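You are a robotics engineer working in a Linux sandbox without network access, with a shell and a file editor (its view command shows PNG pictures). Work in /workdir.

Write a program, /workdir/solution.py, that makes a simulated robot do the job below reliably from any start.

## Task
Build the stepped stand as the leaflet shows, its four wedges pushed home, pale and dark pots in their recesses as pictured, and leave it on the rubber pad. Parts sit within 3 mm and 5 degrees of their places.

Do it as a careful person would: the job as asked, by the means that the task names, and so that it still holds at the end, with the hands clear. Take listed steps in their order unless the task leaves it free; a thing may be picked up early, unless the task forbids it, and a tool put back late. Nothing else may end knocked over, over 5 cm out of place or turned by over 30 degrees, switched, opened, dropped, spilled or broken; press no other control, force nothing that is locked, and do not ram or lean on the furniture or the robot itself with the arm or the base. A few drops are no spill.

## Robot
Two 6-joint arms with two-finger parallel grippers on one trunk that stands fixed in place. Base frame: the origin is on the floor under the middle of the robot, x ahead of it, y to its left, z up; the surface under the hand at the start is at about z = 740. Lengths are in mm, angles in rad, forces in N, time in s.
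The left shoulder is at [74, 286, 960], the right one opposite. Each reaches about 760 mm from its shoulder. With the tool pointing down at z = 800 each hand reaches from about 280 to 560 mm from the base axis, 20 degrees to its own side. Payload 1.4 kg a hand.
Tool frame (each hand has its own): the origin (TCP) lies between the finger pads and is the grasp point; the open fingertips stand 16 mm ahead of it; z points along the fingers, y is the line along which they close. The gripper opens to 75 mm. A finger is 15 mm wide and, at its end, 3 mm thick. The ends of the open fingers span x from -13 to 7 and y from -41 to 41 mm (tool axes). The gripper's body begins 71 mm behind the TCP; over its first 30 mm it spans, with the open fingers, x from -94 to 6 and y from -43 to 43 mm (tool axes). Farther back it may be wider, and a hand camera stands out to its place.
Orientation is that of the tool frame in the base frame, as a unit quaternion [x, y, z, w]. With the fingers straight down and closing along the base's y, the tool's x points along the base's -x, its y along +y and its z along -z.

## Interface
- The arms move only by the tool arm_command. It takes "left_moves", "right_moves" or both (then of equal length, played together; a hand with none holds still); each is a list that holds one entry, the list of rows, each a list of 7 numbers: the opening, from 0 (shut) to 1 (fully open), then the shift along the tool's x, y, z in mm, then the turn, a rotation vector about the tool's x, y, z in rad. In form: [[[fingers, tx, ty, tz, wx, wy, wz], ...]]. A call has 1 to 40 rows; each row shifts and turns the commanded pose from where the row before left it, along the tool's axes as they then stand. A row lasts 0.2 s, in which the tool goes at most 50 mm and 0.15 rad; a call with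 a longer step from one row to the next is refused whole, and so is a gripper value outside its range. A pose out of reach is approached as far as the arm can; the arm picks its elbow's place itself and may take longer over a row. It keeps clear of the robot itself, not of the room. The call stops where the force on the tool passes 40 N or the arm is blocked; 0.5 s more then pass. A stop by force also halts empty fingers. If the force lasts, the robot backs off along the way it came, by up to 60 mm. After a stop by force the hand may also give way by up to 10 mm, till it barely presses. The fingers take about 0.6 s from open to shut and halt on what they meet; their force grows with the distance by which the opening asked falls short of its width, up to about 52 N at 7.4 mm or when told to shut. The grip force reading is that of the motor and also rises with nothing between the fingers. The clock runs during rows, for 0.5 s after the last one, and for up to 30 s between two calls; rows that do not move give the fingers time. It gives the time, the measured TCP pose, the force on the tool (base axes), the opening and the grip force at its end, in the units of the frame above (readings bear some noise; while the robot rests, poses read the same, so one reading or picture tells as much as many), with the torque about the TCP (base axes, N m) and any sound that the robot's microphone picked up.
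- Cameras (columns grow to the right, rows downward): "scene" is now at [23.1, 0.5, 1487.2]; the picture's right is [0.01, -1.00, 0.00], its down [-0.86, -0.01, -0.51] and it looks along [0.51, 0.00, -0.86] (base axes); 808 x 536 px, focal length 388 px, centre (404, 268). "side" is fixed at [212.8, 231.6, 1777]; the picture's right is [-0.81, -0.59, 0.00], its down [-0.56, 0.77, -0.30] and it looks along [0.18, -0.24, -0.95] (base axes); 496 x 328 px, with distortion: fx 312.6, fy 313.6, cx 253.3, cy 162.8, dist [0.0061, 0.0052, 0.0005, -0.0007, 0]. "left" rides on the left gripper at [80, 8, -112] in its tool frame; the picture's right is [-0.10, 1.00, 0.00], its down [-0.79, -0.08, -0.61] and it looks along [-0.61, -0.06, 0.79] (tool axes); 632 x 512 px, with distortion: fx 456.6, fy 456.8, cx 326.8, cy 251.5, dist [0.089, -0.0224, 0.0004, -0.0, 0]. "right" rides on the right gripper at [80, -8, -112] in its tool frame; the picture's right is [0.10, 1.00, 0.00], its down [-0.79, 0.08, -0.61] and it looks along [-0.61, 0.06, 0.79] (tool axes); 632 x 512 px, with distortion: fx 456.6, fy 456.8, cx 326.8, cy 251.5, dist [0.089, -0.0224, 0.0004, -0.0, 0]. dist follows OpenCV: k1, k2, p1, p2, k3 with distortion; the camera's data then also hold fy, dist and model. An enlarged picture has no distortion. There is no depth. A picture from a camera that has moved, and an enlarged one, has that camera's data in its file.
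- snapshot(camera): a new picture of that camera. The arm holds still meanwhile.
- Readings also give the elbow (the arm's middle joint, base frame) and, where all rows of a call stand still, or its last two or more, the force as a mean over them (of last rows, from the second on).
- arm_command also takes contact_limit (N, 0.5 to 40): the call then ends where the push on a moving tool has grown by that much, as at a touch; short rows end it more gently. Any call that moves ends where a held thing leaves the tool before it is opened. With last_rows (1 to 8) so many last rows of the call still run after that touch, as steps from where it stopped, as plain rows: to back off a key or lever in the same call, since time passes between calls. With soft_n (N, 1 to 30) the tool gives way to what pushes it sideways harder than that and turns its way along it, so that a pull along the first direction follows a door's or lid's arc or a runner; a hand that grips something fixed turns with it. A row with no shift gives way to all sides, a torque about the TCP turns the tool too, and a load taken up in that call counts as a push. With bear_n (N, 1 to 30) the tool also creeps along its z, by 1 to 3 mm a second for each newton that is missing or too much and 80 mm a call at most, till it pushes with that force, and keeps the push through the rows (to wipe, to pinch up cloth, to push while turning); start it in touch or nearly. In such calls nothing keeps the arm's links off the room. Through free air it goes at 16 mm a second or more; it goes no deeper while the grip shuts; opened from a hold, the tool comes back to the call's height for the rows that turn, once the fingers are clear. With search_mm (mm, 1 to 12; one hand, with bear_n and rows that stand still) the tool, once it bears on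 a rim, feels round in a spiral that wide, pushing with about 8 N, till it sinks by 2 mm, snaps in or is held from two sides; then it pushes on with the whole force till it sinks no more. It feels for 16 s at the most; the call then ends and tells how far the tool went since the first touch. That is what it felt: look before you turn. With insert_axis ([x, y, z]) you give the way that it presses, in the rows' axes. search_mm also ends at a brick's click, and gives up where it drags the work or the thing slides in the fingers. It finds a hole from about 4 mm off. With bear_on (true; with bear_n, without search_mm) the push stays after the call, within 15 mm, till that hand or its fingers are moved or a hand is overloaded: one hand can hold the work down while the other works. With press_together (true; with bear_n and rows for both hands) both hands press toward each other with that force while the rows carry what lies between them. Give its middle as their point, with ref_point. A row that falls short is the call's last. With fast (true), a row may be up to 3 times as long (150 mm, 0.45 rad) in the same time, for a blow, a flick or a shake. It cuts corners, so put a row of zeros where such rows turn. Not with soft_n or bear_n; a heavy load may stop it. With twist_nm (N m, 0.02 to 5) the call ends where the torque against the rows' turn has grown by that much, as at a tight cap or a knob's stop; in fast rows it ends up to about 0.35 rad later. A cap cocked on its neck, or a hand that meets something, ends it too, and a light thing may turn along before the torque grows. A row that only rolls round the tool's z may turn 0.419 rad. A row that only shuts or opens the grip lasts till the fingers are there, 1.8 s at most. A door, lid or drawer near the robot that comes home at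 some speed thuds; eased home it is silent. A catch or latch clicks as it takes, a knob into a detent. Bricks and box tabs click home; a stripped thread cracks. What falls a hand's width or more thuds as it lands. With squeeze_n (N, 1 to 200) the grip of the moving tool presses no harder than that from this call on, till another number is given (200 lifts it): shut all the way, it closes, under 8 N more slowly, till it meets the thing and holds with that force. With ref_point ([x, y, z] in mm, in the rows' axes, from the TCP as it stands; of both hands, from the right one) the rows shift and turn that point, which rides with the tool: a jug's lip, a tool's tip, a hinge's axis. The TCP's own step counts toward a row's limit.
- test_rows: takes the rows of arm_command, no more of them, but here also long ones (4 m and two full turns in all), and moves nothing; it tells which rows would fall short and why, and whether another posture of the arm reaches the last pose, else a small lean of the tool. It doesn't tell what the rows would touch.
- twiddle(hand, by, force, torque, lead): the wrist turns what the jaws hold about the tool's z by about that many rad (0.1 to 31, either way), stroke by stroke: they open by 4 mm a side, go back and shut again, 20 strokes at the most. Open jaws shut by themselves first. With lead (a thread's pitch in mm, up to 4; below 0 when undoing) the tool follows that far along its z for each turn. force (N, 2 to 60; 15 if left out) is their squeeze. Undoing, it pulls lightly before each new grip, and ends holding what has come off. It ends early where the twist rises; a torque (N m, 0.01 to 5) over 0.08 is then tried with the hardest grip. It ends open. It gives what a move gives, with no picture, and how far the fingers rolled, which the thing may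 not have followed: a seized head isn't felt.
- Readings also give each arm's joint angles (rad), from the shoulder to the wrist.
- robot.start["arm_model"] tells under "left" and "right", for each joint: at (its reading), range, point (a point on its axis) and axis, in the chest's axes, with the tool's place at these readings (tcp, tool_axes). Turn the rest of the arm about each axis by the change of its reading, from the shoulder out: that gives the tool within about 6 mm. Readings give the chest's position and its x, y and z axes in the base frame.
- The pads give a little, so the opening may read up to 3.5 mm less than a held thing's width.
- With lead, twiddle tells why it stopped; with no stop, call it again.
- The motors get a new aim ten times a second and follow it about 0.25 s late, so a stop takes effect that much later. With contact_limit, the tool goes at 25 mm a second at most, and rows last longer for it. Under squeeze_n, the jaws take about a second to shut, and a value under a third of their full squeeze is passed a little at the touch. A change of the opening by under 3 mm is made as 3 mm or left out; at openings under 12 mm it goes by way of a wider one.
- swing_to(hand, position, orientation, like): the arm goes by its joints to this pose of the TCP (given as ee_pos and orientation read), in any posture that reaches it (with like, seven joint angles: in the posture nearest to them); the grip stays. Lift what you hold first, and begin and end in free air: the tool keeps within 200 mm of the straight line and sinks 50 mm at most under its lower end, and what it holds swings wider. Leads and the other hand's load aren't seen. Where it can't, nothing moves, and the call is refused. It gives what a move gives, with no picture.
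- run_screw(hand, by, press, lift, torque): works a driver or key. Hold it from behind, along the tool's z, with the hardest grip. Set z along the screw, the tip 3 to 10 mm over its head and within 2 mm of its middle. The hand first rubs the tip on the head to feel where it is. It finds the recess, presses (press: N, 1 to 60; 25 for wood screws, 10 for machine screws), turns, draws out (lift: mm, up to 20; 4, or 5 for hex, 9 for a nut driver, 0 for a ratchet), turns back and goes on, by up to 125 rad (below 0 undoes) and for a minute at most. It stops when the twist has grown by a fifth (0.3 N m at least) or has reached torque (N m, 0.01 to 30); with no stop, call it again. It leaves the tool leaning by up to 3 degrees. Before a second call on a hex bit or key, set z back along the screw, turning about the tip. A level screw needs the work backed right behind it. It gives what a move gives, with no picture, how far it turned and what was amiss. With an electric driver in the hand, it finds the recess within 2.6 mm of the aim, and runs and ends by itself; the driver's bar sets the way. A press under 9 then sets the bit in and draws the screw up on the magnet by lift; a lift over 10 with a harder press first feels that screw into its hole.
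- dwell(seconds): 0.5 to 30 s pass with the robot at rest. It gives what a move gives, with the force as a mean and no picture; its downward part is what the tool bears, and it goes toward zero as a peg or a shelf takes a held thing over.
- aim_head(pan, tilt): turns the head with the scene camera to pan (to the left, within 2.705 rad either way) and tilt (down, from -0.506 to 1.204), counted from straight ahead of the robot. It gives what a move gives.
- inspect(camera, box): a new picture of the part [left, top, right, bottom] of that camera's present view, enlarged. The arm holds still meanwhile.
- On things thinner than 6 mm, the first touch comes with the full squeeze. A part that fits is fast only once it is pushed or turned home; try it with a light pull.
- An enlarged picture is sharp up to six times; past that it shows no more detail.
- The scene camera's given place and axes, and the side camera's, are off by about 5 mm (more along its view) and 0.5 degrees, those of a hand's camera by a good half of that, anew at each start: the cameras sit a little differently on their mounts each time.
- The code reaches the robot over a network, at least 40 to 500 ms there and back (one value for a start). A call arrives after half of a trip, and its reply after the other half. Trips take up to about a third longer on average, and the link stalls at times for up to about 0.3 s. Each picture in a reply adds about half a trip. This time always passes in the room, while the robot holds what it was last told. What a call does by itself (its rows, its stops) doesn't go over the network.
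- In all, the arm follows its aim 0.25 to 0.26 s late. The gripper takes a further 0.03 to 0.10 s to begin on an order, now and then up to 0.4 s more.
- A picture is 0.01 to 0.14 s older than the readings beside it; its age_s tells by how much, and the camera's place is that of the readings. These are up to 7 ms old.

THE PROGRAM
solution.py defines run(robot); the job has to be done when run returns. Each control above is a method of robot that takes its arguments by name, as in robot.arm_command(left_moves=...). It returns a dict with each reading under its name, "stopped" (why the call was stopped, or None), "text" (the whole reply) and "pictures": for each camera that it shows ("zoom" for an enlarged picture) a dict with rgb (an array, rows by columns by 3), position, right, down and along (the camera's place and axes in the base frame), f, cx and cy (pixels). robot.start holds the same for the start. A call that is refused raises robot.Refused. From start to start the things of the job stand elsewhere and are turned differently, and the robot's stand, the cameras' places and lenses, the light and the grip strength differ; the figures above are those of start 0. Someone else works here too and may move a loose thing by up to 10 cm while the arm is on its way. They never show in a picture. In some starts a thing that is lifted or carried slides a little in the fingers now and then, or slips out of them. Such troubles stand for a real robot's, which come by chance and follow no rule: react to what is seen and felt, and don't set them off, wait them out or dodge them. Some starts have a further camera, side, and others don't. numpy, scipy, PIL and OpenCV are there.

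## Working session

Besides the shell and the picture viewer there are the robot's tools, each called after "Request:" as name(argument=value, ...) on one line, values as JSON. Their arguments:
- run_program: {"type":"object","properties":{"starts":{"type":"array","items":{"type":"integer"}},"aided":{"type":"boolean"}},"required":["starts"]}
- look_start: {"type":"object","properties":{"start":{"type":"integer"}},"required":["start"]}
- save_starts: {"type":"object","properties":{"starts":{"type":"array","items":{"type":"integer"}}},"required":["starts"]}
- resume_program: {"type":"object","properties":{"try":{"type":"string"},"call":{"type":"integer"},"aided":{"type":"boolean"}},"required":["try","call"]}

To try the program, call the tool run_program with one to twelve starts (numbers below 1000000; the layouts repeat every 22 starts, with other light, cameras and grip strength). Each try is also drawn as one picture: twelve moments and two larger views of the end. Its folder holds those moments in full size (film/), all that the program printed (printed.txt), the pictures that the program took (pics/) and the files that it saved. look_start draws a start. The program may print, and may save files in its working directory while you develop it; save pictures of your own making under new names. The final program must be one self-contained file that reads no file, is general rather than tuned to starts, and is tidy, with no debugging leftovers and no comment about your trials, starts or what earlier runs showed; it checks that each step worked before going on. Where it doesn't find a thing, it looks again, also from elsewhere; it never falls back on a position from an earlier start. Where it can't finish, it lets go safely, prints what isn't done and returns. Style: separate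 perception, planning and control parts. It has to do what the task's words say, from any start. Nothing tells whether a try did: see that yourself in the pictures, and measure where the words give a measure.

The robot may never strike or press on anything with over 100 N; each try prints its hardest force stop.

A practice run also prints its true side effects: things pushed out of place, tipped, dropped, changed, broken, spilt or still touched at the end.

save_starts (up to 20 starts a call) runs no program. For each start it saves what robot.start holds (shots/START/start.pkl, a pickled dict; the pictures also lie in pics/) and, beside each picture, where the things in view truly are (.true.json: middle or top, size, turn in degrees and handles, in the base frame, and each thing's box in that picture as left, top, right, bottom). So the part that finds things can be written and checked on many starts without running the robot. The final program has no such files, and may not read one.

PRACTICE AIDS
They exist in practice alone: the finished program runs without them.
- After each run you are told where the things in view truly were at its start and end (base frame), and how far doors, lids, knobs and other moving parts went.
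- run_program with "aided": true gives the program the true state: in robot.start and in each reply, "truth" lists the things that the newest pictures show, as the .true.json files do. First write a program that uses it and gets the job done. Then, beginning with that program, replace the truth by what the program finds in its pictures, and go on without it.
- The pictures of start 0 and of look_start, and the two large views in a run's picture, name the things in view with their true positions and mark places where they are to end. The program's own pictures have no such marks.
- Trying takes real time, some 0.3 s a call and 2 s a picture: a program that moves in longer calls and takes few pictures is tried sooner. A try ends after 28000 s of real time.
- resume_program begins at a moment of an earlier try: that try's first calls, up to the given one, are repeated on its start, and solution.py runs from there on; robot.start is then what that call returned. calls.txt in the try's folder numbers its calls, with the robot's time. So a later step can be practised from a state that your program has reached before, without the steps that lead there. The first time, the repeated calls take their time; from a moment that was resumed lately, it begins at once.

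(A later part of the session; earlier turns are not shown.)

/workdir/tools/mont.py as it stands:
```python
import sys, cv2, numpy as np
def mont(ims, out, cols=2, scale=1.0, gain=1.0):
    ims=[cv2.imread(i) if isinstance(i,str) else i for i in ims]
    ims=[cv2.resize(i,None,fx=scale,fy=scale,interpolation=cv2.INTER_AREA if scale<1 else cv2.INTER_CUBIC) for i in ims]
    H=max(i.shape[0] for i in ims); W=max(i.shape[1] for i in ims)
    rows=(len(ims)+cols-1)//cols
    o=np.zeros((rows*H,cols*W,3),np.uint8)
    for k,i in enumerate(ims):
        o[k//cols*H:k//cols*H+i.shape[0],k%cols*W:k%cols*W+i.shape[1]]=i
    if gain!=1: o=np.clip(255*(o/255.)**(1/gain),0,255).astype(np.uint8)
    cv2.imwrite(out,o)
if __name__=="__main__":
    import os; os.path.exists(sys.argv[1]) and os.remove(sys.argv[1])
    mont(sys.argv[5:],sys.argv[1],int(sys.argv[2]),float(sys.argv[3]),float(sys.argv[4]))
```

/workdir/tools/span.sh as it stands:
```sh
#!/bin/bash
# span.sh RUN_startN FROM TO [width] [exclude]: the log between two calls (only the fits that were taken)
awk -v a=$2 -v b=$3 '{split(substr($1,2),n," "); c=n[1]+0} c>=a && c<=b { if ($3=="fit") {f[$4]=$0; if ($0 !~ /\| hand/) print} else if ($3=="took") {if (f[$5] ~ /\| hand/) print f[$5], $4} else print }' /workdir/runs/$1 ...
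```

```bash
cd /workdir && for s in 39 69 48 50 38; do echo == $s; grep -B2 "TROUBLE the shelf" runs/049_start$s/log.txt | grep -E "fit|TROUBLE" | sed 's/  */ /g' | cut -c1-200 | head -6; done; ls runs/049_start39 | grep f36[23]; ls runs/049_start39 | head -3
```

```text
== 39
[594 853s] NOTE TROUBLE the shelf went astray [239.3 104.6 844.2] [ 0.2 -2.2 -3.3] [256.0, 224.0, 771.0] yaw -96.0 tilt 0 z [766.0, 776.0]; [353.0, 212.0, 745.0] yaw -90.0 tilt 0 z [740.0, 750.0]; [43
[710 1013s] fit 363 0.2s 456/0.72 | hand 0/0.00 d[0.6 0.7 1.6] [-0.1 -0.6 0.2]; shelf 151/0.53 d[-0.2 -3.3 0. ] [-0. 0. -0.2]
[710 1013s] NOTE TROUBLE the shelf went astray [249.2 169.2 740. ] [-0. -0. -3.1] [250.0, 177.0, 747.0] yaw -93.0 tilt 1 z [740.0, 754.0]; [341.0, -66.0, 839.0] yaw -88.0 tilt 0 z [834.0, 844.0]; [279
[720 1030s] fit 370 0.2s 447/0.71 | hand 0/0.00 d[0.7 0.3 1.4] [-0.1 -0.5 0.1]; shelf 153/0.51 d[-0.6 -3.1 0. ] [ 0. 0. -1.]
[720 1030s] NOTE TROUBLE the shelf went astray [249.1 169. 740. ] [-0. -0. -3.1] [250.0, 177.0, 747.0] yaw -93.0 tilt 1 z [740.0, 754.0]; [341.0, -66.0, 839.0] yaw -88.0 tilt 0 z [834.0, 844.0]; [279.
[730 1046s] fit 377 0.3s 470/0.73 | hand 0/0.00 d[0.9 0.6 1.6] [-0.1 -0.6 0.3]; shelf 152/0.54 d[ 0. -2.7 0. ] [-0. 0. -0.3]
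== 69
[654 966s] fit 335 0.0s 0/0.00 | shelf 0/0.00 d[0. 0. 0.] [0. 0. 0.]
[654 966s] fit 336 0.0s 153/0.25 | shelf 153/0.25 d[ 5.1 -0.2 0. ] [-0. 0. -0.5]
[654 966s] NOTE TROUBLE the shelf went astray [212.5 174.7 740. ] [ 0. -0. 0.5] [210.0, 168.0, 745.0] yaw -89.0 tilt 0 z [740.0, 750.0]; [229.0, -116.0, 807.0] yaw -88.0 tilt 0 z [802.0, 812.0]; [391.
== 48
[662 988s] fit 343 0.4s 715/0.59 | hand 0/0.00 d[-1.2 -0. -1. ] [-0.1 0.2 0.2]; shelf 179/0.09 d[-2.7 -1.5 0. ] [-0. -0. 2.6]
[662 988s] NOTE TROUBLE the shelf went astray [410. 267.4 740. ] [ 0. -0. -2.9] [329.0, -18.0, 807.0] yaw -90.0 tilt 0 z [802.0, 812.0]; [382.0, 278.0, 745.0] yaw -93.0 tilt 0 z [740.0, 750.0]; [498.0
== 50
[628 915s] NOTE TROUBLE the shelf went astray [355.7 266.8 764.8] [-0.1 0.3 -1.4] [277.0, -21.0, 807.0] yaw -89.0 tilt 0 z [802.0, 812.0]; [353.0, 260.0, 745.0] yaw -91.0 tilt 0 z [740.0, 750.0]; [442
== 38
[676 1102s] fit 340 0.2s 323/0.45 | hand 0/0.00 d[ 2.8 1.9 -4.4] [0.1 0.4 0.4]; shelf 173/0.09 d[ 0.3 -4.1 0. ] [-0. -0. -1.5]
[676 1102s] NOTE TROUBLE the shelf went astray [296.8 271. 740. ] [ 0. -0. -1.2] [338.0, 253.0, 745.0] yaw -92.0 tilt 0 z [740.0, 750.0]; [328.0, -21.0, 807.0] yaw -89.0 tilt 0 z [802.0, 812.0]; [488.
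f362_0.jpg
f363_0.jpg
calls.txt
f001_0.jpg
f002_0.jpg
```

```bash
cd /workdir && cat src/d_vision.py
```

```text
# ---------------------------------------------------------------- perception: fitting solids to pictures

def spread(shift, turn):
    """Covariance of a pose from standard deviations in mm and degrees along its own axes."""
    return np.diag(np.concatenate([np.broadcast_to(shift, 3), np.radians(np.broadcast_to(turn, 3))]).astype(float) ** 2)


def along(doubt, T):
    """A covariance that is given along the outer axes, along those of a pose."""
    back = block_diag(*[T[:3, :3].T] * 2)
    return back @ doubt @ back.T


def hinged(doubt, point):
    """The same covariance with its turns taken about a point of the body."""
    lever = np.block([[np.eye(3), skew(point)], [np.zeros((3, 3)), np.eye(3)]])
    return lever @ doubt @ lever.T


class Body:
    """A rigid thing. Its pose is held relative to what carries it. Two covariances along its own axes tell how well
    that pose is known (doubt) and how far it goes off if the thing is disturbed (surprise)."""

    def __init__(self, name, shape, local, parent=None, doubt=None):
        self.name, self.shape, self.local, self.parent = name, shape, local, parent
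        self.doubt = spread(0.1, 0.02) if doubt is None else doubt
        self.surprise = np.zeros((6, 6))

    @property
    def T(self):
        return self.local if self.parent is None else self.parent.T @ self.local

    @T.setter
    def T(self, T):
        self.local = T if self.parent is None else inv(self.parent.T) @ T

    def attach(self, parent):
        T, self.parent = self.T, parent
        self.T = T

    def chain(self):
        return [self] + (self.parent.chain() if self.parent else [])

    def at(self, point):
        return apply(self.T, point)


class View:
    """One picture with its lens; the camera is a body."""

    def __init__(self, picture, camera):
        self.camera = camera
        self.rgb = np.asarray(picture["rgb"])
        self.size = np.array(self.rgb.shape[1::-1])
        self.focal = np.array([picture["f"], picture.get("fy", picture["f"])], float)
        self.centre = np.array([picture["cx"], picture["cy"]], float) - 0.5
        self.dist = np.array(picture.get("dist", np.zeros(5)), float)
        self.tones = np.log(cv2.GaussianBlur(self.rgb.astype(np.float32), (0, 0), 0.9) + 12)

    def project(self, points):
        """Pixels of points in the room, and their depths."""
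        q = apply(inv(self.camera.T), points)
        depth = np.maximum(q[..., 2], 1e-3)
        x, y = np.clip(q[..., 0] / depth, -2, 2), np.clip(q[..., 1] / depth, -2, 2)
        k1, k2, p1, p2, k3 = self.dist
        r2 = np.minimum(x * x + y * y, 1.5)
        gain = 1 + r2 * (k1 + r2 * (k2 + r2 * k3))
        bent = np.stack([x * gain + 2 * p1 * x * y + p2 * (r2 + 2 * x * x),
                         y * gain + 2 * p2 * x * y + p1 * (r2 + 2 * y * y)], -1)
        return bent * self.focal + self.centre, q[..., 2]

    def shows(self, points, margin=4):
        pixels, depth = self.project(points)
        return (depth > 20) & (pixels > margin).all(-1) & (pixels < self.size - 1 - margin).all(-1)

    def sample(self, image, pixels):
        pixels = pixels.astype(np.float32)
        return cv2.remap(image, pixels[..., 0], pixels[..., 1], cv2.INTER_LINEAR, borderMode=cv2.BORDER_REPLICATE)


def first_hits(origin, targets, bodies):
    """For rays through the targets: the distance to the first body met, its index and the normal there."""
    rays = targets - origin
    rays /= np.linalg.norm(rays, axis=1, keepdims=True)
    nearest, which, normals = np.full(len(rays), np.inf), np.full(len(rays), -1), np.zeros_like(rays)
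    for index, body in enumerate(bodies):
        T, shape = body.T, body.shape
        start, local = apply(inv(T), origin), rays @ T[:3, :3]
        with np.errstate(divide="ignore", invalid="ignore"):
            a, b = (shape.low - start) / local, (shape.high - start) / local
        entry, leave = np.minimum(a, b).max(1), np.maximum(a, b).min(1)
        near = np.flatnonzero((entry <= leave) & (leave > 0) & (entry < nearest))
        if len(near):
            t, n = shape.pierce(start, local[near])
            closer = t < nearest[near]
            near = near[closer]
            nearest[near], which[near], normals[near] = t[closer], index, n[closer] @ T[:3, :3].T
    return nearest, which, normals


class Trace:
    """The creases of one body that one view should show, and the edges that the picture has across them."""

    def __init__(self, view, body, room, screens):
        self.view, self.body = view, body
        local, tangents = body.shape.edges
        T, eye = body.T, view.camera.T[:3, 3]
        points, tangents = apply(T, local), tangents @ T[:3, :3].T
        keep = np.flatnonzero(view.shows(points, margin=6))
        if len(keep):
            reach = np.linalg.norm(points[keep] - eye, axis=1)
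            keep = keep[first_hits(eye, points[keep], room + screens)[0] > reach - 0.5]
        points, tangents = points[keep], tangents[keep]
        sight = points - eye
        reach = np.linalg.norm(sight, axis=1, keepdims=True)
        across = np.cross(sight / reach, tangents)
        lie = np.linalg.norm(across, axis=1, keepdims=True)
        pixel = across / np.maximum(lie, 1e-6) * reach / view.focal[0]
        good = lie[:, 0] > 0.15
        self.warmer = self.brighter = self.telling = np.zeros(0)
        if len(keep):
            sides = [first_hits(eye, points + k * pixel, room) for k in (-2.8, -0.3, 0.3, 2.8)]
            for (_, b0, n0), (_, b1, n1) in (sides[:2], sides[2:]):
                good &= (b0 == b1) & (np.linalg.norm(n0 - n1, axis=1) < 0.3)
            (d0, b0, n0), (d1, b1, n1) = sides[1:3]
            tints = np.array([b.shape.tint for b in room] + [np.nan])
            contrast = np.nan_to_num(np.sign(tints[b1] - tints[b0]))
            self.warmer = contrast * (np.minimum(tints[b0], tints[b1]) < WOOD)
            self.telling = np.where(contrast == 0, 0.3, 1.0)
            rise = n1[:, 2] - n0[:, 2]
            self.brighter = np.where((tints[b0] == tints[b1]) & (np.abs(rise) > 0.5), np.sign(rise), 0)
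            if body.shape.tint == DARK:
                self.brighter = np.where(tints[b0] == DARK, 1, 0) - (tints[b1] == DARK)
                good &= self.brighter != 0
            good &= (tints[b0] != tints[b1]) | (np.linalg.norm(n0 - n1, axis=1) > 0.4)
        self.local = local[keep][good]
        self.warmer, self.brighter, self.telling = self.warmer[good], self.brighter[good], self.telling[good]
        points, tangents, pixel = points[good], tangents[good], pixel[good]
        self.start = view.project(points)[0]
        along = view.project(points + 0.1 * tangents)[0] - self.start
        self.along = along / np.linalg.norm(along, axis=1, keepdims=True)
        self.normal = self.along[:, ::-1] * (1, -1)
        self.normal *= np.sign(((view.project(points + pixel)[0] - self.start) * self.normal).sum(1))[:, None]

    def __len__(self):
        return len(self.local)

    def linearise(self, free):
        """Each point's present offset along its normal, and how that changes with the free bodies' poses."""
        points = self.body.at(self.local)
        pixels = self.view.project(points)[0]
        pull = np.stack([((self.view.project(points + 0.05 * e)[0] - pixels) * self.normal).sum(1)
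                         for e in np.eye(3)], 1) / 0.05
        J = np.zeros((len(points), 6 * len(free)))
        for i, body in enumerate(free):
            sign = (body in self.body.chain()) - (body in self.view.camera.chain())
            if sign:
                T = body.T
                J[:, 6 * i:6 * i + 6] = sign * np.hstack([pull @ T[:3, :3], np.cross(points - T[:3, 3], pull) @ T[:3, :3]])
        return ((pixels - self.start) * self.normal).sum(1), J

    def scan(self, radius):
        """Edge strength (0 to 1) along each normal, kept at its peaks only, and the peaks' exact places."""
        steps = np.arange(-radius - 2, radius + 3)
        line = self.start[:, None] + steps[None, :, None] * self.normal[:, None]
        tones = np.mean([self.view.sample(self.view.tones, line + k * self.along[:, None]) for k in (-2, 0, 2)], 0)
        slope = (tones[:, 2:] - tones[:, :-2]) / 2
        light, warmth = slope.mean(2), slope[..., 0] - 0.7 * slope[..., 1] - 0.3 * slope[..., 2]
        size = np.sqrt(light ** 2 + 4 * warmth ** 2)
        before, here, after = size[:, :-2], size[:, 1:-1], size[:, 2:]
        peak = (here >= before) & (here > after)
        place = steps[2:-2] + np.where(peak, 0.5 * (before - after) / np.minimum(before - 2 * here + after, -1e-9), 0)
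        wrong = (warmth[:, 1:-1] * self.warmer[:, None] < -0.002) | (light[:, 1:-1] * self.brighter[:, None] < 0)
        strength = here ** 2 / (here ** 2 + 0.03 ** 2)
        return np.where(peak, strength * np.where(wrong, 0.25, 1.0), 0), place


class Fit:
    """Moves the free bodies, within their doubts, until the creases of the seen ones lie on the pictures' edges."""

    def __init__(self, views, seen, free, room, screens=()):
        self.views, self.seen, self.free = views, seen, free
        self.room, self.screens = list(room), list(screens)
        self.origins = [b.local.copy() for b in free]
        self.prior = block_diag(*(b.doubt for b in free))
        self.state = np.zeros(6 * len(free))
        self.posterior = self.prior
        self.traces = []

    def _set(self, state):
        self.state = state
        for body, origin, d in zip(self.free, self.origins, state.reshape(-1, 6)):
            body.local = origin @ pose(d[:3], rot(d[3:]))

    def _gather(self, radius=None):
        traces = (Trace(v, b, self.room, self.screens) for v in self.views for b in self.seen)
        self.traces = [t for t in traces if len(t) >= 4]
        if not self.traces:
            return False
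        self.J = np.vstack([t.linearise(self.free)[1] for t in self.traces])
        self.unsure = np.sqrt(((self.J @ self.prior) * self.J).sum(1))
        self.radius = radius or int(np.clip(3 * np.percentile(self.unsure, 90) + 4, 6, 90))
        self.strength, self.place = (np.vstack(a) for a in zip(*(t.scan(self.radius) for t in self.traces)))
        self.share = np.concatenate([np.full(len(t), min(1.0, math.sqrt(40 / len(t)))) for t in self.traces])
        return True

    def _match(self, offset, width):
        """The best edge near each point: how far off it is and how much it counts."""
        miss = self.place - offset[:, None]
        vote = self.strength * np.exp(-0.5 * (miss / width) ** 2)
        rows, best = np.arange(len(miss)), vote.argmax(1)
        return miss[rows, best], vote[rows, best]

    def _descend(self, step, widths):
        stiffness = np.linalg.inv(self.prior)
        for width in widths:
            miss, vote = self._match(self.J @ step, width)
            weighted = self.J.T * (vote * self.share / max(0.8, 0.7 * width) ** 2)
            posterior = np.linalg.inv(weighted @ self.J + stiffness)
            step = step + posterior @ (weighted @ miss - stiffness @ (self.state + step))
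        total = self.state + step
        score = self._match(self.J @ step, 1.2)[1] @ self.share - 0.5 * total @ stiffness @ total
        return score, step, posterior

    def _guesses(self, count):
        """The most promising of many random poses drawn from the prior."""
        rng = np.random.default_rng(0)
        rows = rng.permutation(len(self.J))[:400]
        J, root = self.J[rows], np.linalg.cholesky(self.prior)
        scale = max(1.5, 0.22 * np.median(self.unsure))
        draws = rng.standard_normal((count, len(root))) * rng.uniform(0.5, 1.4, (count, 1))
        for shrink in (1.0, 0.5):
            width = max(1.5, scale * shrink)
            span = np.arange(-self.radius, self.radius + 1)
            soft = np.max([np.roll(self.strength[rows], k, 1) * math.exp(-0.5 * (k / width) ** 2)
                           for k in range(-int(2 * width), int(2 * width) + 1)], 0)
            soft -= soft.mean(1, keepdims=True)
            columns = np.rint(draws @ (J @ root).T).astype(int) + self.radius
            gain = soft[np.arange(len(rows)), np.clip(columns, 0, len(span) - 1)] * ((columns >= 0) & (columns < len(span)))
            order = np.argsort(0.5 * (draws ** 2).sum(1) - gain @ self.share[rows])
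            best = draws[order[:12]]
            draws = np.vstack([best, np.repeat(best, count // 24, 0)
                               + 0.22 * rng.standard_normal((count // 24 * 12, len(root)))])
        return best[:8] @ root.T, width

    def solve(self):
        if not self._gather():
            return self
        starts, width = [np.zeros_like(self.state)], 2.0
        if np.percentile(self.unsure, 80) > 2:
            guesses, width = self._guesses(3000)
            starts += list(guesses)
        widths = list(np.geomspace(1.5 * width, 1.2, 7))
        self._set(self.state + max((self._descend(s, widths) for s in starts), key=lambda r: r[0])[1])
        for widths in ((2.0, 1.6, 1.3, 1.0, 1.0), (1.2, 1.0, 0.9, 0.9)):
            if self._gather(radius=6):
                _, step, self.posterior = self._descend(np.zeros_like(self.state), widths)
                self._set(self.state + step)
                self.votes = self._match(self.J @ step, 1.2)[1]
        return self

    def support(self, body=None, view=None):
        """How many crease points were in sight, and their mean edge strength; those between like colours count less."""
        weights = [(body in [None] + t.body.chain() and view in (None, t.view)) * t.telling for t in self.traces]
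        weights = np.concatenate(weights + [[]])
        count = np.count_nonzero(weights)
        return count, float(self.votes @ weights / weights.sum()) if count else 0.0

    def keep(self):
        for i, body in enumerate(self.free):
            body.doubt = self.posterior[6 * i:6 * i + 6, 6 * i:6 * i + 6] + spread(0.03, 0.01)

    def undo(self):
        self.found = self.state
        self._set(np.zeros_like(self.state))

    def redo(self):
        self._set(self.found)
```

```bash
cd /workdir && python3 tools/mont.py /tmp/m.jpg 2 0.9 1.3 runs/049_start39/f362_0.jpg runs/049_start39/f366_0.jpg && grep -n "TROUBLE" runs/049_start39/log.txt | head -2 | cut -c1-400; sed -n 1,214p src/c_shapes.py | grep -n -iE "shelf|pad" | head -20
```

```text
1213:[594 853s] NOTE TROUBLE the shelf went astray [239.3 104.6 844.2] [ 0.2 -2.2 -3.3] [256.0, 224.0, 771.0] yaw -96.0 tilt 0 z [766.0, 776.0]; [353.0, 212.0, 745.0] yaw -90.0 tilt 0 z [740.0, 750.0]; [437.0, 213.0, 745.0] yaw -88.0 tilt 0 z [740.0, 750.0];
1462:[710 1013s] NOTE TROUBLE the shelf went astray [249.2 169.2 740. ] [-0.  -0.  -3.1] [250.0, 177.0, 747.0] yaw -93.0 tilt 1 z [740.0, 754.0]; [341.0, -66.0, 839.0] yaw -88.0 tilt 0 z [834.0, 844.0]; [279.0, -69.0, 807.0] yaw -88.0 tilt 0 z [802.0, 812.0];
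108:TABLE_Z, PAD_Z = 740.0, 744.0
145:def shelf_shape():
174:BOARD, STRETCHER, SHELF, SIGN, POT = board_shape(), stretcher_shape(), shelf_shape(), sign_shape(), pot_shape()
176:LOOSE = STRETCHER, SHELF, POT
177:PAD = Shape([block((-125, 125), (-135, 135), (-4, 0))], GREY, spacing=5.0)
```

View /tmp/m.jpg

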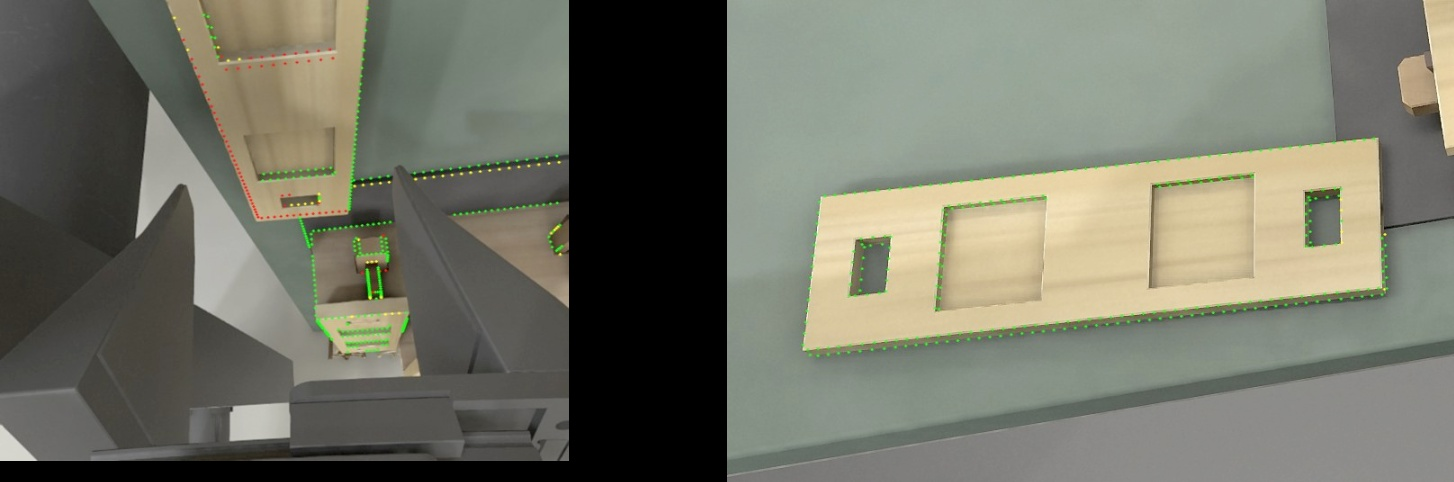

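```bash
cd /workdir && N=60 tools/span.sh 049_start48 770 815 190 '> (route|choose|stand_up)|\] [lr] [0-9]+ at'; grep -A12 "STATE sign" runs/049_start48/log.txt | head -0; N=40 tools/span.sh 049_start69 860 960 190 '> (route|choose|stand_up)|\] [lr] [0-9]+ at|fit'
```

```text
[770] l 3 at [453.3 4.1 894.1] miss [-0.3 0.3 -1.7] F [-1.1 0.1 -0.6] o 57.10
[771] l 8 at [454.5 4.3 892.7] miss [-1.5 -0.1 -1.7] F [-0.6 0.2 -0.4] o 57.10
[773] fit 399 410/0.77 737/0.79 | hand 381/0.74 d[-0.3 -0.6 0.2] [0.1 -0.1 0 ]; shelf 381/0.74 d[0 0.1 0 ] [0.1 0 0 ]; stand 579/0.79 d[0 0.2 0 ] [-0 -0 -0]; board 120/0.85 d[0 -0.1 0 ] [-0.
[773] line [1.5 -0.6 0 ] -3.62
[774] l 8 at [452.7 3.9 891.9] miss [0.3 0.6 -1 ] F [-1.2 -0.4 -1.5] o 57.10
[776] fit 401 410/0.78 758/0.80 | hand 383/0.76 d[0 -0.1 0 ] [0 -0 -0]; shelf 383/0.76 d[-0 -0 -0] [0 0 -0]; stand 582/0.79 d[0 0 0] [-0 -0 0]; board 123/0.85 d[-0 -0.1 0 ] [-0 0 -0] calm
[776] line [-0.8 -0.6 0 ] -2.45
[777] l 8 at [452.8 3.9 891.6] miss [0.2 0.6 -0.7] F [-1.1 0.3 -1.4] o 57.10
[779] fit 403 409/0.79 753/0.80 | hand 384/0.78 d[0.2 0.1 0.3] [-0 0 -0]; shelf 384/0.78 d[0 0 -0] [0 -0 0]; stand 577/0.80 d[-0 -0 0] [-0 -0 -0]; board 121/0.86 d[0 0 0] [-0 0 0] calm
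[779] line [-0.3 -0.6 -0 ] -2.07
[780] l 8 at [452.9 3.2 892.1] miss [0.2 1.3 -1.2] F [0.8 -0.9 -0.5] o 57.10
[782] fit 405 408/0.79 754/0.78 | hand 388/0.74 d[0.6 0.3 -0.3] [-0 0 -0.1]; shelf 388/0.74 d[-0 0 0] [0 0 0]; stand 578/0.80 d[-0 0 0] [-0 -0 0]; board 123/0.85 d[-0 -0 0] [-0 0 0] calm
[782] line [0.2 -0.6 0 ] -2.68
[783] l 6 at [454.4 5.4 887.9] miss [-1.3 -1.3 1.2] F [2.2 -1.9 -0.7] o 57.10
[783] drive 0.00 4.70 [1.8 1.3 0 ] [0.3 0 -0.2] [2.2 -1.9 -0.7]
[784] l 6 at [453.5 3.8 883.5] miss [-0.5 0.1 -0.5] F [0.1 -0.2 0.8] o 57.10
[784] drive 0.00 10.59 [0.6 -0.1 0 ] [-0.2 -0 -0.1] [0.1 -0.2 0.8]
[785] l 6 at [453.6 3.5 883 ] miss [-0.5 0.4 -0.3] F [0.2 -0.3 0.8] o 57.10
[785] drive 0.00 10.75 [0.7 -0.4 0 ] [-0 0.1 -0.1] [0.2 -0.3 0.8]
[786] l 5 at [453.5 3.7 882.8] miss [-0.5 0.1 0.2] F [0.3 0.9 0.7] o 57.10
[786] drive 1.50 11.25 [0.5 -0.1 0 ] [-0 0.2 0 ] [0.3 0.9 0.7]
[787] l 4 at [453.2 3.6 883.1] miss [-0.1 0.2 -0.1] F [0.7 0.6 -0.1] o 57.10
[789] fit 407 394/0.78 770/0.79 | hand 347/0.76 d[-0.7 -0.5 -0 ] [0 0 0.1]; shelf 347/0.76 d[0 -0.1 -0.1] [-0.1 0 0 ]; stand 606/0.78 d[-0 -0.2 0 ] [-0 -0 0]; board 127/0.86 d[-0 0.1 0 ] [0.
[789] driven 10.21 
[789] > leave left 
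[789] > let_go left stand 
[790] l 2 at [452.6 3.2 883.7] miss [0.1 -0.1 -0.2] F [1.6 -0.2 1.1] o 57.10
[791] l 1 at [453.2 3.9 883.6] miss [-0.6 -0.9 -0.1] F [-0.7 0.5 0.2] o 72.20
[792] l 7 at [452.2 4.8 924.3] miss [1 -0.9 4.3] F [-0.3 -0.6 -0.1] o 72.20
[794] fit 409 444/0.80 836/0.79 | hand 0/0.00 d[0.1 -0.2 0.2] [0.1 -0.1 -0.1]; shelf 322/0.77 d[-0.4 -0.5 -0.5] [-0.2 0 -0.2]; stand 1049/0.78 d[0 0.1 0 ] [-0 -0 0] calm
[794] left shelf True 10.27 [-0.4 -0.5 -0.5] [-0.2 0 -0.2] 
[794] > attempt 
[794] STATE sign step 17
[794] > sign
[794] route [[436.0, 31.0, 957.0], [300.0, 400.0, 1000.0]] 1.3s
[795] l 25 at [301.1 401.7 999 ] miss [-1.1 -1.7 1 ] F [-0.1 -0.1 0.5] o 72.20
[795] > watch
[796] fit 411 422/0.85 | stand 422/0.85 d[0.2 -0 0 ] [-0 -0 -0]; board 161/0.80 d[-0.1 0.2 0 ] [-0.4 -0 0 ]; board 159/0.86 d[-0.2 -0.5 -0 ] [-0.2 -0 -0.1]; stretcher 26/0.85 d[0.5 0.1 0.1] 
[796] fit 412 423/0.85 | stand 423/0.85 d[-0 -0 0] [-0 0 -0]; board 163/0.81 d[-0 -0 0] [-0 0 0]; board 159/0.86 d[-0 -0 -0] [-0 -0 -0]; stretcher 26/0.85 d[0 0 0] [-0 -0 0]
[796] watch [404 -15.5 744 ] [0 -0 0] [-0.1 -85.8 0 ] [-0.4 -0 0 ] 0.81 [-0.2 85.5 -0 ] [-0.2 -0 -0.2] 0.86
[796] chose (array([0., 40., 27]), 'lean 60', 'merit -5.5') 0.0s
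[796] > fetch left 
[796] > easiest left 
[796] chose (array([0., 40., 27]), 'lean 60', 'merit -5.5') 0.0s
[796] > take left sign 
[796] route [[555.0, 200.0, 934.0], [590.0, 52.0, 829.0]] 2.6s
[797] l 24 at [593.2 53.8 828.5] miss [-3 -1.9 0.8] F [4.3 -0.7 -0.1] o 22.30
[798] fit 413 684/0.77 | hand 0/0.00 d[-1.1 0.6 1.2] [-0.2 0 0.2]; sign 70/0.87 d[-0.2 -1.3 0 ] [-0 0.2 -0 ] calm
[799] l 5 at [589.5 52.5 797 ] miss [0.7 -1.9 3.3] F [-1.4 0 -0.7] o 22.30
[800] l 3 at [590.3 50.4 799.7] miss [-0.2 0.3 0.6] F [-1.7 0.5 0.7] o 22.30
[801] fit 416 616/0.74 | hand 0/0.00 d[1.6 -2.2 1 ] [0 0.2 -0.2]; sign 32/0.96 d[0 0 0.2] [0.4 0.4 0 ] WIDE
[802] l 4 at [591.1 50.5 788 ] miss [-0.8 -0.2 -0.5] F [-2.3 0 -0.2] o 22.30
[803] l 3 at [592.3 50 787.9] miss [-2 0.3 -3 ] F [0.1 0 -0.6] o 22.30
[804] l 3 at [589.3 51 783.3] miss [1 -0.6 1.7] F [-2.4 1.2 -0.7] o 22.30
[805] l 3 at [591.6 50.4 787 ] miss [-1.2 -0 -2.1] F [-0.3 0.1 0.2] o 22.30
[806] l 3 at [591.2 50.5 786 ] miss [-0.8 -0.1 -1.1] F [0.2 0.1 0.2] o 22.30
[807] l 1 at [591.3 50.4 786.3] miss [-1 -0.1 -1.3] F [0.2 0.1 0.1] o 5.00
[808] l 6 at [592.1 50.2 808.6] miss [-0.8 0.3 2.6] F [2.3 0 -0.2] o 5.00
[809] fit 417 705/0.76 | hand 61/0.89 d[0.8 -3.1 1.2] [0.1 0.2 -0.1]; sign 61/0.89 d[0.2 0.4 0.5] [-0.6 -0 0.2] calm
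[809] route [[589.0, 50.0, 849.0], [497.0, 35.0, 1002.0]] 0.0s
[861] left shelf True 10.08 [-0.2 -1.4 -0.8] [-0.5 -0.2 -0.1] 
[861] > attempt 
[861] STATE sign step 17
[861] > sign
[861] route [[337.0, -53.0, 960.0], [300.0, 400.0, 1000.0]] 1.2s
[862] l 25 at [297.1 398.7 1001.1] miss [2.9 1.3 -1.1] F [0.1 0.2 -0.7] o 72.00
[862] > watch
[863] watch [305.9 -107.1 744 ] [-0 0 1.6] [-0.1 -86.5 0 ] [-1.5 0 -0.1] 0.85 [-0.1 86.1 0.1] [-0.4 0 0.3] 0.83
[863] chose (array([0., 20., 27]), 'lean 50', 'merit -3.0') 0.0s
[863] > fetch left 
[863] > easiest left 
[863] chose (array([0., 20., 27]), 'lean 50', 'merit -3.0') 0.0s
[863] > take left sign 
[863] route [[499.0, -58.0, 856.0], [492.0, -64.0, 831.0]] 2.5s
[864] l 25 at [489.5 -58.7 822.3] miss [2.6 -5.7 8.8] F [-0.9 1.2 -0.2] o 21.50
[865] l 3 at [493.4 -67 836.3] miss [-1.2 2.7 -5.2] F [0.1 -1 -0.2] o 21.50
[866] l 3 at [492.2 -66 833.6] miss [-0 1.7 -2.5] F [1 -1.1 0.2] o 21.50
[868] l 5 at [492.7 -69 805.2] miss [-0 2.7 -3.1] F [-1 0.4 -0.5] o 21.50
[869] l 3 at [493.9 -65.8 803.3] miss [-1.2 -0.5 -1.2] F [0.3 -1.1 -0.1] o 21.50
[870] l 3 at [492.5 -65.3 800.6] miss [0.2 -1 1.6] F [0.4 -0.4 0 ] o 21.50
[871] l 3 at [493.5 -64.7 802.2] miss [-0.8 -1.6 -0.1] F [-0.8 1.2 0 ] o 21.50
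[873] l 4 at [492.6 -65.1 789.1] miss [0.2 -1 -0.4] F [-0.6 0.4 -0.5] o 21.50
[874] l 3 at [492.2 -66.1 787.3] miss [0.6 -0 -1.1] F [-0.5 0.5 0.9] o 21.50
[875] l 3 at [492.2 -66.6 784.6] miss [0.6 0.5 1.6] F [-1.3 0.5 0.4] o 21.50
[876] l 3 at [491.7 -66.7 785.4] miss [1.1 0.6 0.8] F [3.5 -1.6 -1.6] o 21.50
[877] l 3 at [492.6 -65.8 786.5] miss [0.2 -0.3 -0.4] F [0.5 -0.9 -0.1] o 21.50
[878] l 1 at [493 -65.6 787.9] miss [-0.1 -0.5 -1.7] F [0.6 -0.5 0.1] o 5.00
[879] l 6 at [493.3 -64.7 810.7] miss [-0.3 -0.9 2.2] F [-0.5 0.1 -0.6] o 5.00
[880] route [[492.0, -64.0, 820.0], [429.0, -20.0, 1014.0], [398.0, -72.0, 1003.0]] 0.4s
[881] l 19 at [436.8 -23.6 993.8] miss [-38.8 -48.2 9.6] F [-0.8 0.4 -1.8] o 0.00 heard: thud stopped in row 11 (left hand): the held thing left the tool; the commanded pose is now the measu
[881] TROUBLE the sign went astray [434.4 -51.5 950.6] [1.8 2.4 -1.3] 
[881] > recover 
[882] l 2 at [436.7 -23.6 993.5] miss [0.1 0 0.2] F [0.2 -0.8 1 ] o 0.00
[883] l 1 at [436.2 -23.2 993 ] miss [0.6 -0.4 0.8] F [-0.8 -0.4 -0.6] o 22.00
[884] l 5 at [435.5 -22.8 1013 ] miss [0.7 -0.3 -0 ] F [-2.2 -0.2 0.3] o 22.00
[885] l 2 at [435.3 -22.5 1012.9] miss [0.2 -0.3 0 ] F [1.5 -0.3 1.6] o 22.00
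[886] l 3 at [435.2 -22.4 1013.1] miss [0.2 -0.1 -0.2] F [1 0.3 0.5] o 22.00
[887] r 2 at [292.7 -444.7 1018.3] miss [-0.3 0.2 -0.7] F [-0.3 0.7 -0.4] o 19.00
[888] r 3 at [293.1 -444.3 1019 ] miss [-0.4 -0.5 -0.7] F [-0.8 0.2 -0.3] o 19.00
[888] route [[350.0, 74.0, 1018.0], [300.0, 400.0, 1000.0]] 0.1s
```

```bash
cd /workdir; grep -E "^\[(809|81[0-9]) " runs/049_start48/log.txt | grep -v "fit " | sed 's/  */ /g' | cut -c1-220 | head -14; grep -E "TROUBLE|Stopped" runs/049_start48/log.txt runs/049_start80/log.txt | cut -c1-110; grep "TROUBLE the sign" runs/049_start69/log.txt | cut -c1-200 | head -2; cat src/g_plan.py
```

```text
[809 1195s] took calm 417
[809 1195s] > route 
[809 1195s] route [[589.0, 50.0, 849.0], [497.0, 35.0, 1002.0]] 0.0s
[809 1195s] NOTE TROUBLE a place is out of reach
[809 1195s] > recover 
[810 1197s] l 2 at [588.4 51. 802.7] miss [ 0.6 -1.4 4.6] F [ 3.1 0.1 -1. ] o 5.00
[811 1198s] l 3 at [588.9 51. 802. ] miss [-0.5 -0. 0.7] F [-0.1 0. 0.5] o 5.00
[812 1199s] r 2 at [ 289.5 -350.8 1015.1] miss [ 0. 0.7 -0. ] F [ 0.3 -0.2 -0.9] o 18.90
[813 1200s] r 3 at [ 289.5 -350.8 1015.1] miss [0. 0. 0.] F [-0.1 0.4 -0.6] o 18.90
[813 1200s] > watch
[814 1200s] NOTE watch [403.9 -15.5 744. ] [ 0. -0. -0.] [ -0.1 -85.8 0. ] [-0.4 0. 0. ] 0.80 [-0.1 85.5 0. ] [-0.3 -0. -0.2] 0.85
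[814 1200s] NOTE found None
[814 1200s] > stand_up pot
[814 1200s] > stand_up pot
runs/049_start48/log.txt:[662 988s] NOTE TROUBLE the shelf went astray [410.  267.4 740. ] [ 0.  -0.  -2.9] [3
runs/049_start48/log.txt:[809 1195s] NOTE TROUBLE a place is out of reach
runs/049_start48/log.txt:[815 1200s] NOTE TROUBLE a place is out of reach
runs/049_start48/log.txt:[821 1206s] NOTE TROUBLE a place is out of reach
runs/049_start48/log.txt:[827 1211s] NOTE TROUBLE a place is out of reach
runs/049_start48/log.txt:[833 1216s] NOTE TROUBLE a place is out of reach
runs/049_start80/log.txt:[725 1250s] NOTE TROUBLE the left arm has met something
runs/049_start80/log.txt:[1071 1852s] NOTE TROUBLE a place is out of reach
[881 1288s] NOTE TROUBLE the sign went astray [434.4 -51.5 950.6] [ 1.8  2.4 -1.3] 
[979 1380s] NOTE TROUBLE the sign went astray [434.4 -51.5 740. ] [ 0.   0.  -1.3] 


# ---------------------------------------------------------------- planning: clearance, grasps and routes

def hand_pose(point, front, lean=0.0, tip=0.0):
    """The tool at a point, its camera behind it as seen along the level direction front. Its fingers lean to the
    front by lean and, across that, to the left by tip (degrees)."""
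    front = unit(front)
    level = np.array([-front, np.cross(Z, front), -Z]).T
    return pose(point, rot(front * math.radians(tip)) @ level @ rot(Y * -math.radians(lean)))


def finger_poses(opening):
    return [(shape, pose(Y * side * opening / 2)) for shape, side in zip(FINGERS, (1, -1))]


def separation(a, b, b_in_a, enough):
    """The distance between two shapes, or enough if it is more."""
    for solid, points in ((a, apply(b_in_a, b.outline)), (b, apply(inv(b_in_a), a.outline))):
        points = points[((points > solid.low - enough) & (points < solid.high + enough)).all(1)]
        if len(points):
            enough = min(enough, solid.distance(points).min())
    return enough


def overlap(a, b):
    """How deep the boxes round two bodies lie in each other."""
    axes = np.hstack([a.T[:3, :3], b.T[:3, :3]])
    p, q = (body.at(body.shape.corners) @ axes for body in (a, b))
    return (np.minimum(p.max(0), q.max(0)) - np.maximum(p.min(0), q.min(0))).min()


class Obstacles:
    """Some bodies, as they stand now, to keep clear of."""

    def __init__(self, bodies):
        self.solids = [(b.shape, inv(b.T)) for b in bodies]
        corners = np.array([b.at(b.shape.corners) for b in bodies]).reshape(-1, 8, 3)
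        self.low, self.high = corners.min(1), corners.max(1)

    def clearance(self, solids, enough):
        """The least distance from some solids (shape, pose, extra berth), or enough if it is more."""
        for shape, T, berth in solids:
            corners, reach = apply(T, shape.corners), enough + berth
            near = ((self.low < corners.max(0) + reach) & (self.high > corners.min(0) - reach)).all(1)
            for i in np.flatnonzero(near):
                other, back = self.solids[i]
                enough = separation(other, shape.hull, back @ T, enough + berth) - berth
                if enough <= 0:
                    return enough
        return enough


class Planner:
    """Judges poses of one arm, with what it holds, against all else in the room."""

    SLACK, ROOM = 0.04, 12.0

    def __init__(self, arm, world, others, ignore=(), opening=None):
        self.arm = arm
        self.opening = max(arm.opening, arm.order) if opening is None else opening
        self.load = [(b.shape, inv(arm.tool.T) @ b.T) for b in world.parts if arm.tool in b.chain() and b not in ignore]
        bodies = world.things() + world.fences + [b for other in others for b in other.bodies()]
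        self.obstacles = Obstacles([b for b in bodies if b not in ignore and arm.tool not in b.chain()])

    def clearance(self, T, enough):
        """How far the arm keeps from everything with the tool at this pose; below 0 if it can't be there."""
        if self.arm.slack(T) < self.SLACK:
            return -99.0
        solids = self.arm.solids(T, self.opening) + [(shape, T @ local, 0) for shape, local in self.load]
        return self.obstacles.clearance(solids, enough)

    def ease(self, poses):
        """From 0, if the tool can't take one of the poses, to 30, if all leave ample room and joint travel."""
        slack, room = min([0.25, *map(self.arm.slack, poses)]), 5.0
        for T in poses:
            room = self.clearance(T, room) if slack >= 0.06 and room > 0.5 else 0.0
        return 60 * slack + 3 * room if room > 0.5 else 0.0

    def _passable(self, A, B, margin):
        d, w = gap(A, B)
        n = 2 + int(np.linalg.norm(d) / 12 + np.linalg.norm(w) / 0.07)
        for s in sorted(np.arange(1, n) / n, key=lambda s: abs(s - 0.5)):
            T = between(A, B, s)
            if self.clearance(T, margin(T)) < margin(T) - 0.01:
                return False
        return True

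    def _waypoints(self, A, B, count):
        rng = np.random.default_rng(count)
        points = [shifted(T, Z * up) for T in (A, B) for up in (25, 50, 90, 140, 200)]
        qa, qb = self.arm.posture(A), self.arm.posture(B)
        for _ in range(count):
            s = np.clip(rng.uniform(-0.25, 1.25), 0, 1)
            R = rot(Y * -rng.uniform(0, 0.5) * (rng.random() < 0.3)) @ self.arm.kin.forward(qa + s * (qb - qa))[:3, :3]
            p = between(A, B, s)[:3, 3] + rng.normal(0, 0.3 * count ** 0.5 * 15, 3) * (1, 1, 0) + Z * rng.uniform(0, 240)
            points.append(pose(p, R))
        return points

    def clear_above(self, T, room=ROOM):
        """The nearest pose straight above that has the room, or as much of it as is to be had."""
        here = self.clearance(T, room)
        best, top = T, here
        for up in range(10, 130, 10):
            have = self.clearance(shifted(T, Z * up), room) if top < room - 0.04 * up else -99.0
            if have < min(here, 4) - 1.5:
                break
            if have - 0.04 * up > top + 1:
                best, top = shifted(T, Z * up), have - 0.04 * up
        return best

    def _over_the_parts(self, T):
        """The same pose or one above it at which hand and load would pass over any part that was left on the table."""
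        lowest = apply(T, np.vstack([16 * Z, *(apply(local, shape.corners) for shape, local in self.load)]))[:, 2].min()
        higher = shifted(T, Z * (TABLE_Z + 68 - lowest))
        return higher if lowest < TABLE_Z + 60 and self.clearance(higher, self.ROOM) >= self.clearance(T, self.ROOM) else T

    def route(self, B):
        """Waypoints of a short free way from where the tool is to a pose."""
        A = self.arm.tool.T
        if self.arm.slack(B) < 0:
            raise Trouble("a place is out of reach")
        start, end = self.clear_above(A), self.clear_above(B)
        if np.linalg.norm((B - A)[:2, 3]) > 60:
            start, end = self._over_the_parts(start), self._over_the_parts(end)
        return [start] * (start is not A) + self._search(start, end, self.ROOM) + [B] * (end is not B)

    def _search(self, A, B, room):
        ends = [(T[:3, 3], min(room, self.clearance(T, room)) - 1.5) for T in (A, B)]

        def margin(T):
            return min(room, *(have + 0.12 * np.linalg.norm(T[:3, 3] - p) for p, have in ends))

        if self._passable(A, B, margin):
            return [B]
        for count in (60, 250):
            nodes = [A, B] + [T for T in self._waypoints(A, B, count) if self.clearance(T, margin(T)) >= margin(T) - 0.01]
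            places, turns = np.array([T[:3, 3] for T in nodes]), np.array([T[:3, :3].ravel() for T in nodes])
            cost = 25 + cdist(places, places) + 50 * cdist(turns, turns)
            free = set()
            for _ in range(6 * count):
                distance, before = dijkstra(cost, indices=1, return_predecessors=True)
                if not np.isfinite(distance[0]):
                    break
                path = [0]
                while path[-1] != 1:
                    path.append(before[path[-1]])
                for i, j in zip(path, path[1:]):
                    if (i, j) not in free and not self._passable(nodes[i], nodes[j], margin):
                        cost[i, j] = cost[j, i] = np.inf
                        break
                    free.add((i, j))
                else:
                    return [nodes[i] for i in path[1:]]
        if room > 6:
            return self._search(A, B, room / 2)
        raise Trouble("no free way for the %s arm" % self.arm.side)
```

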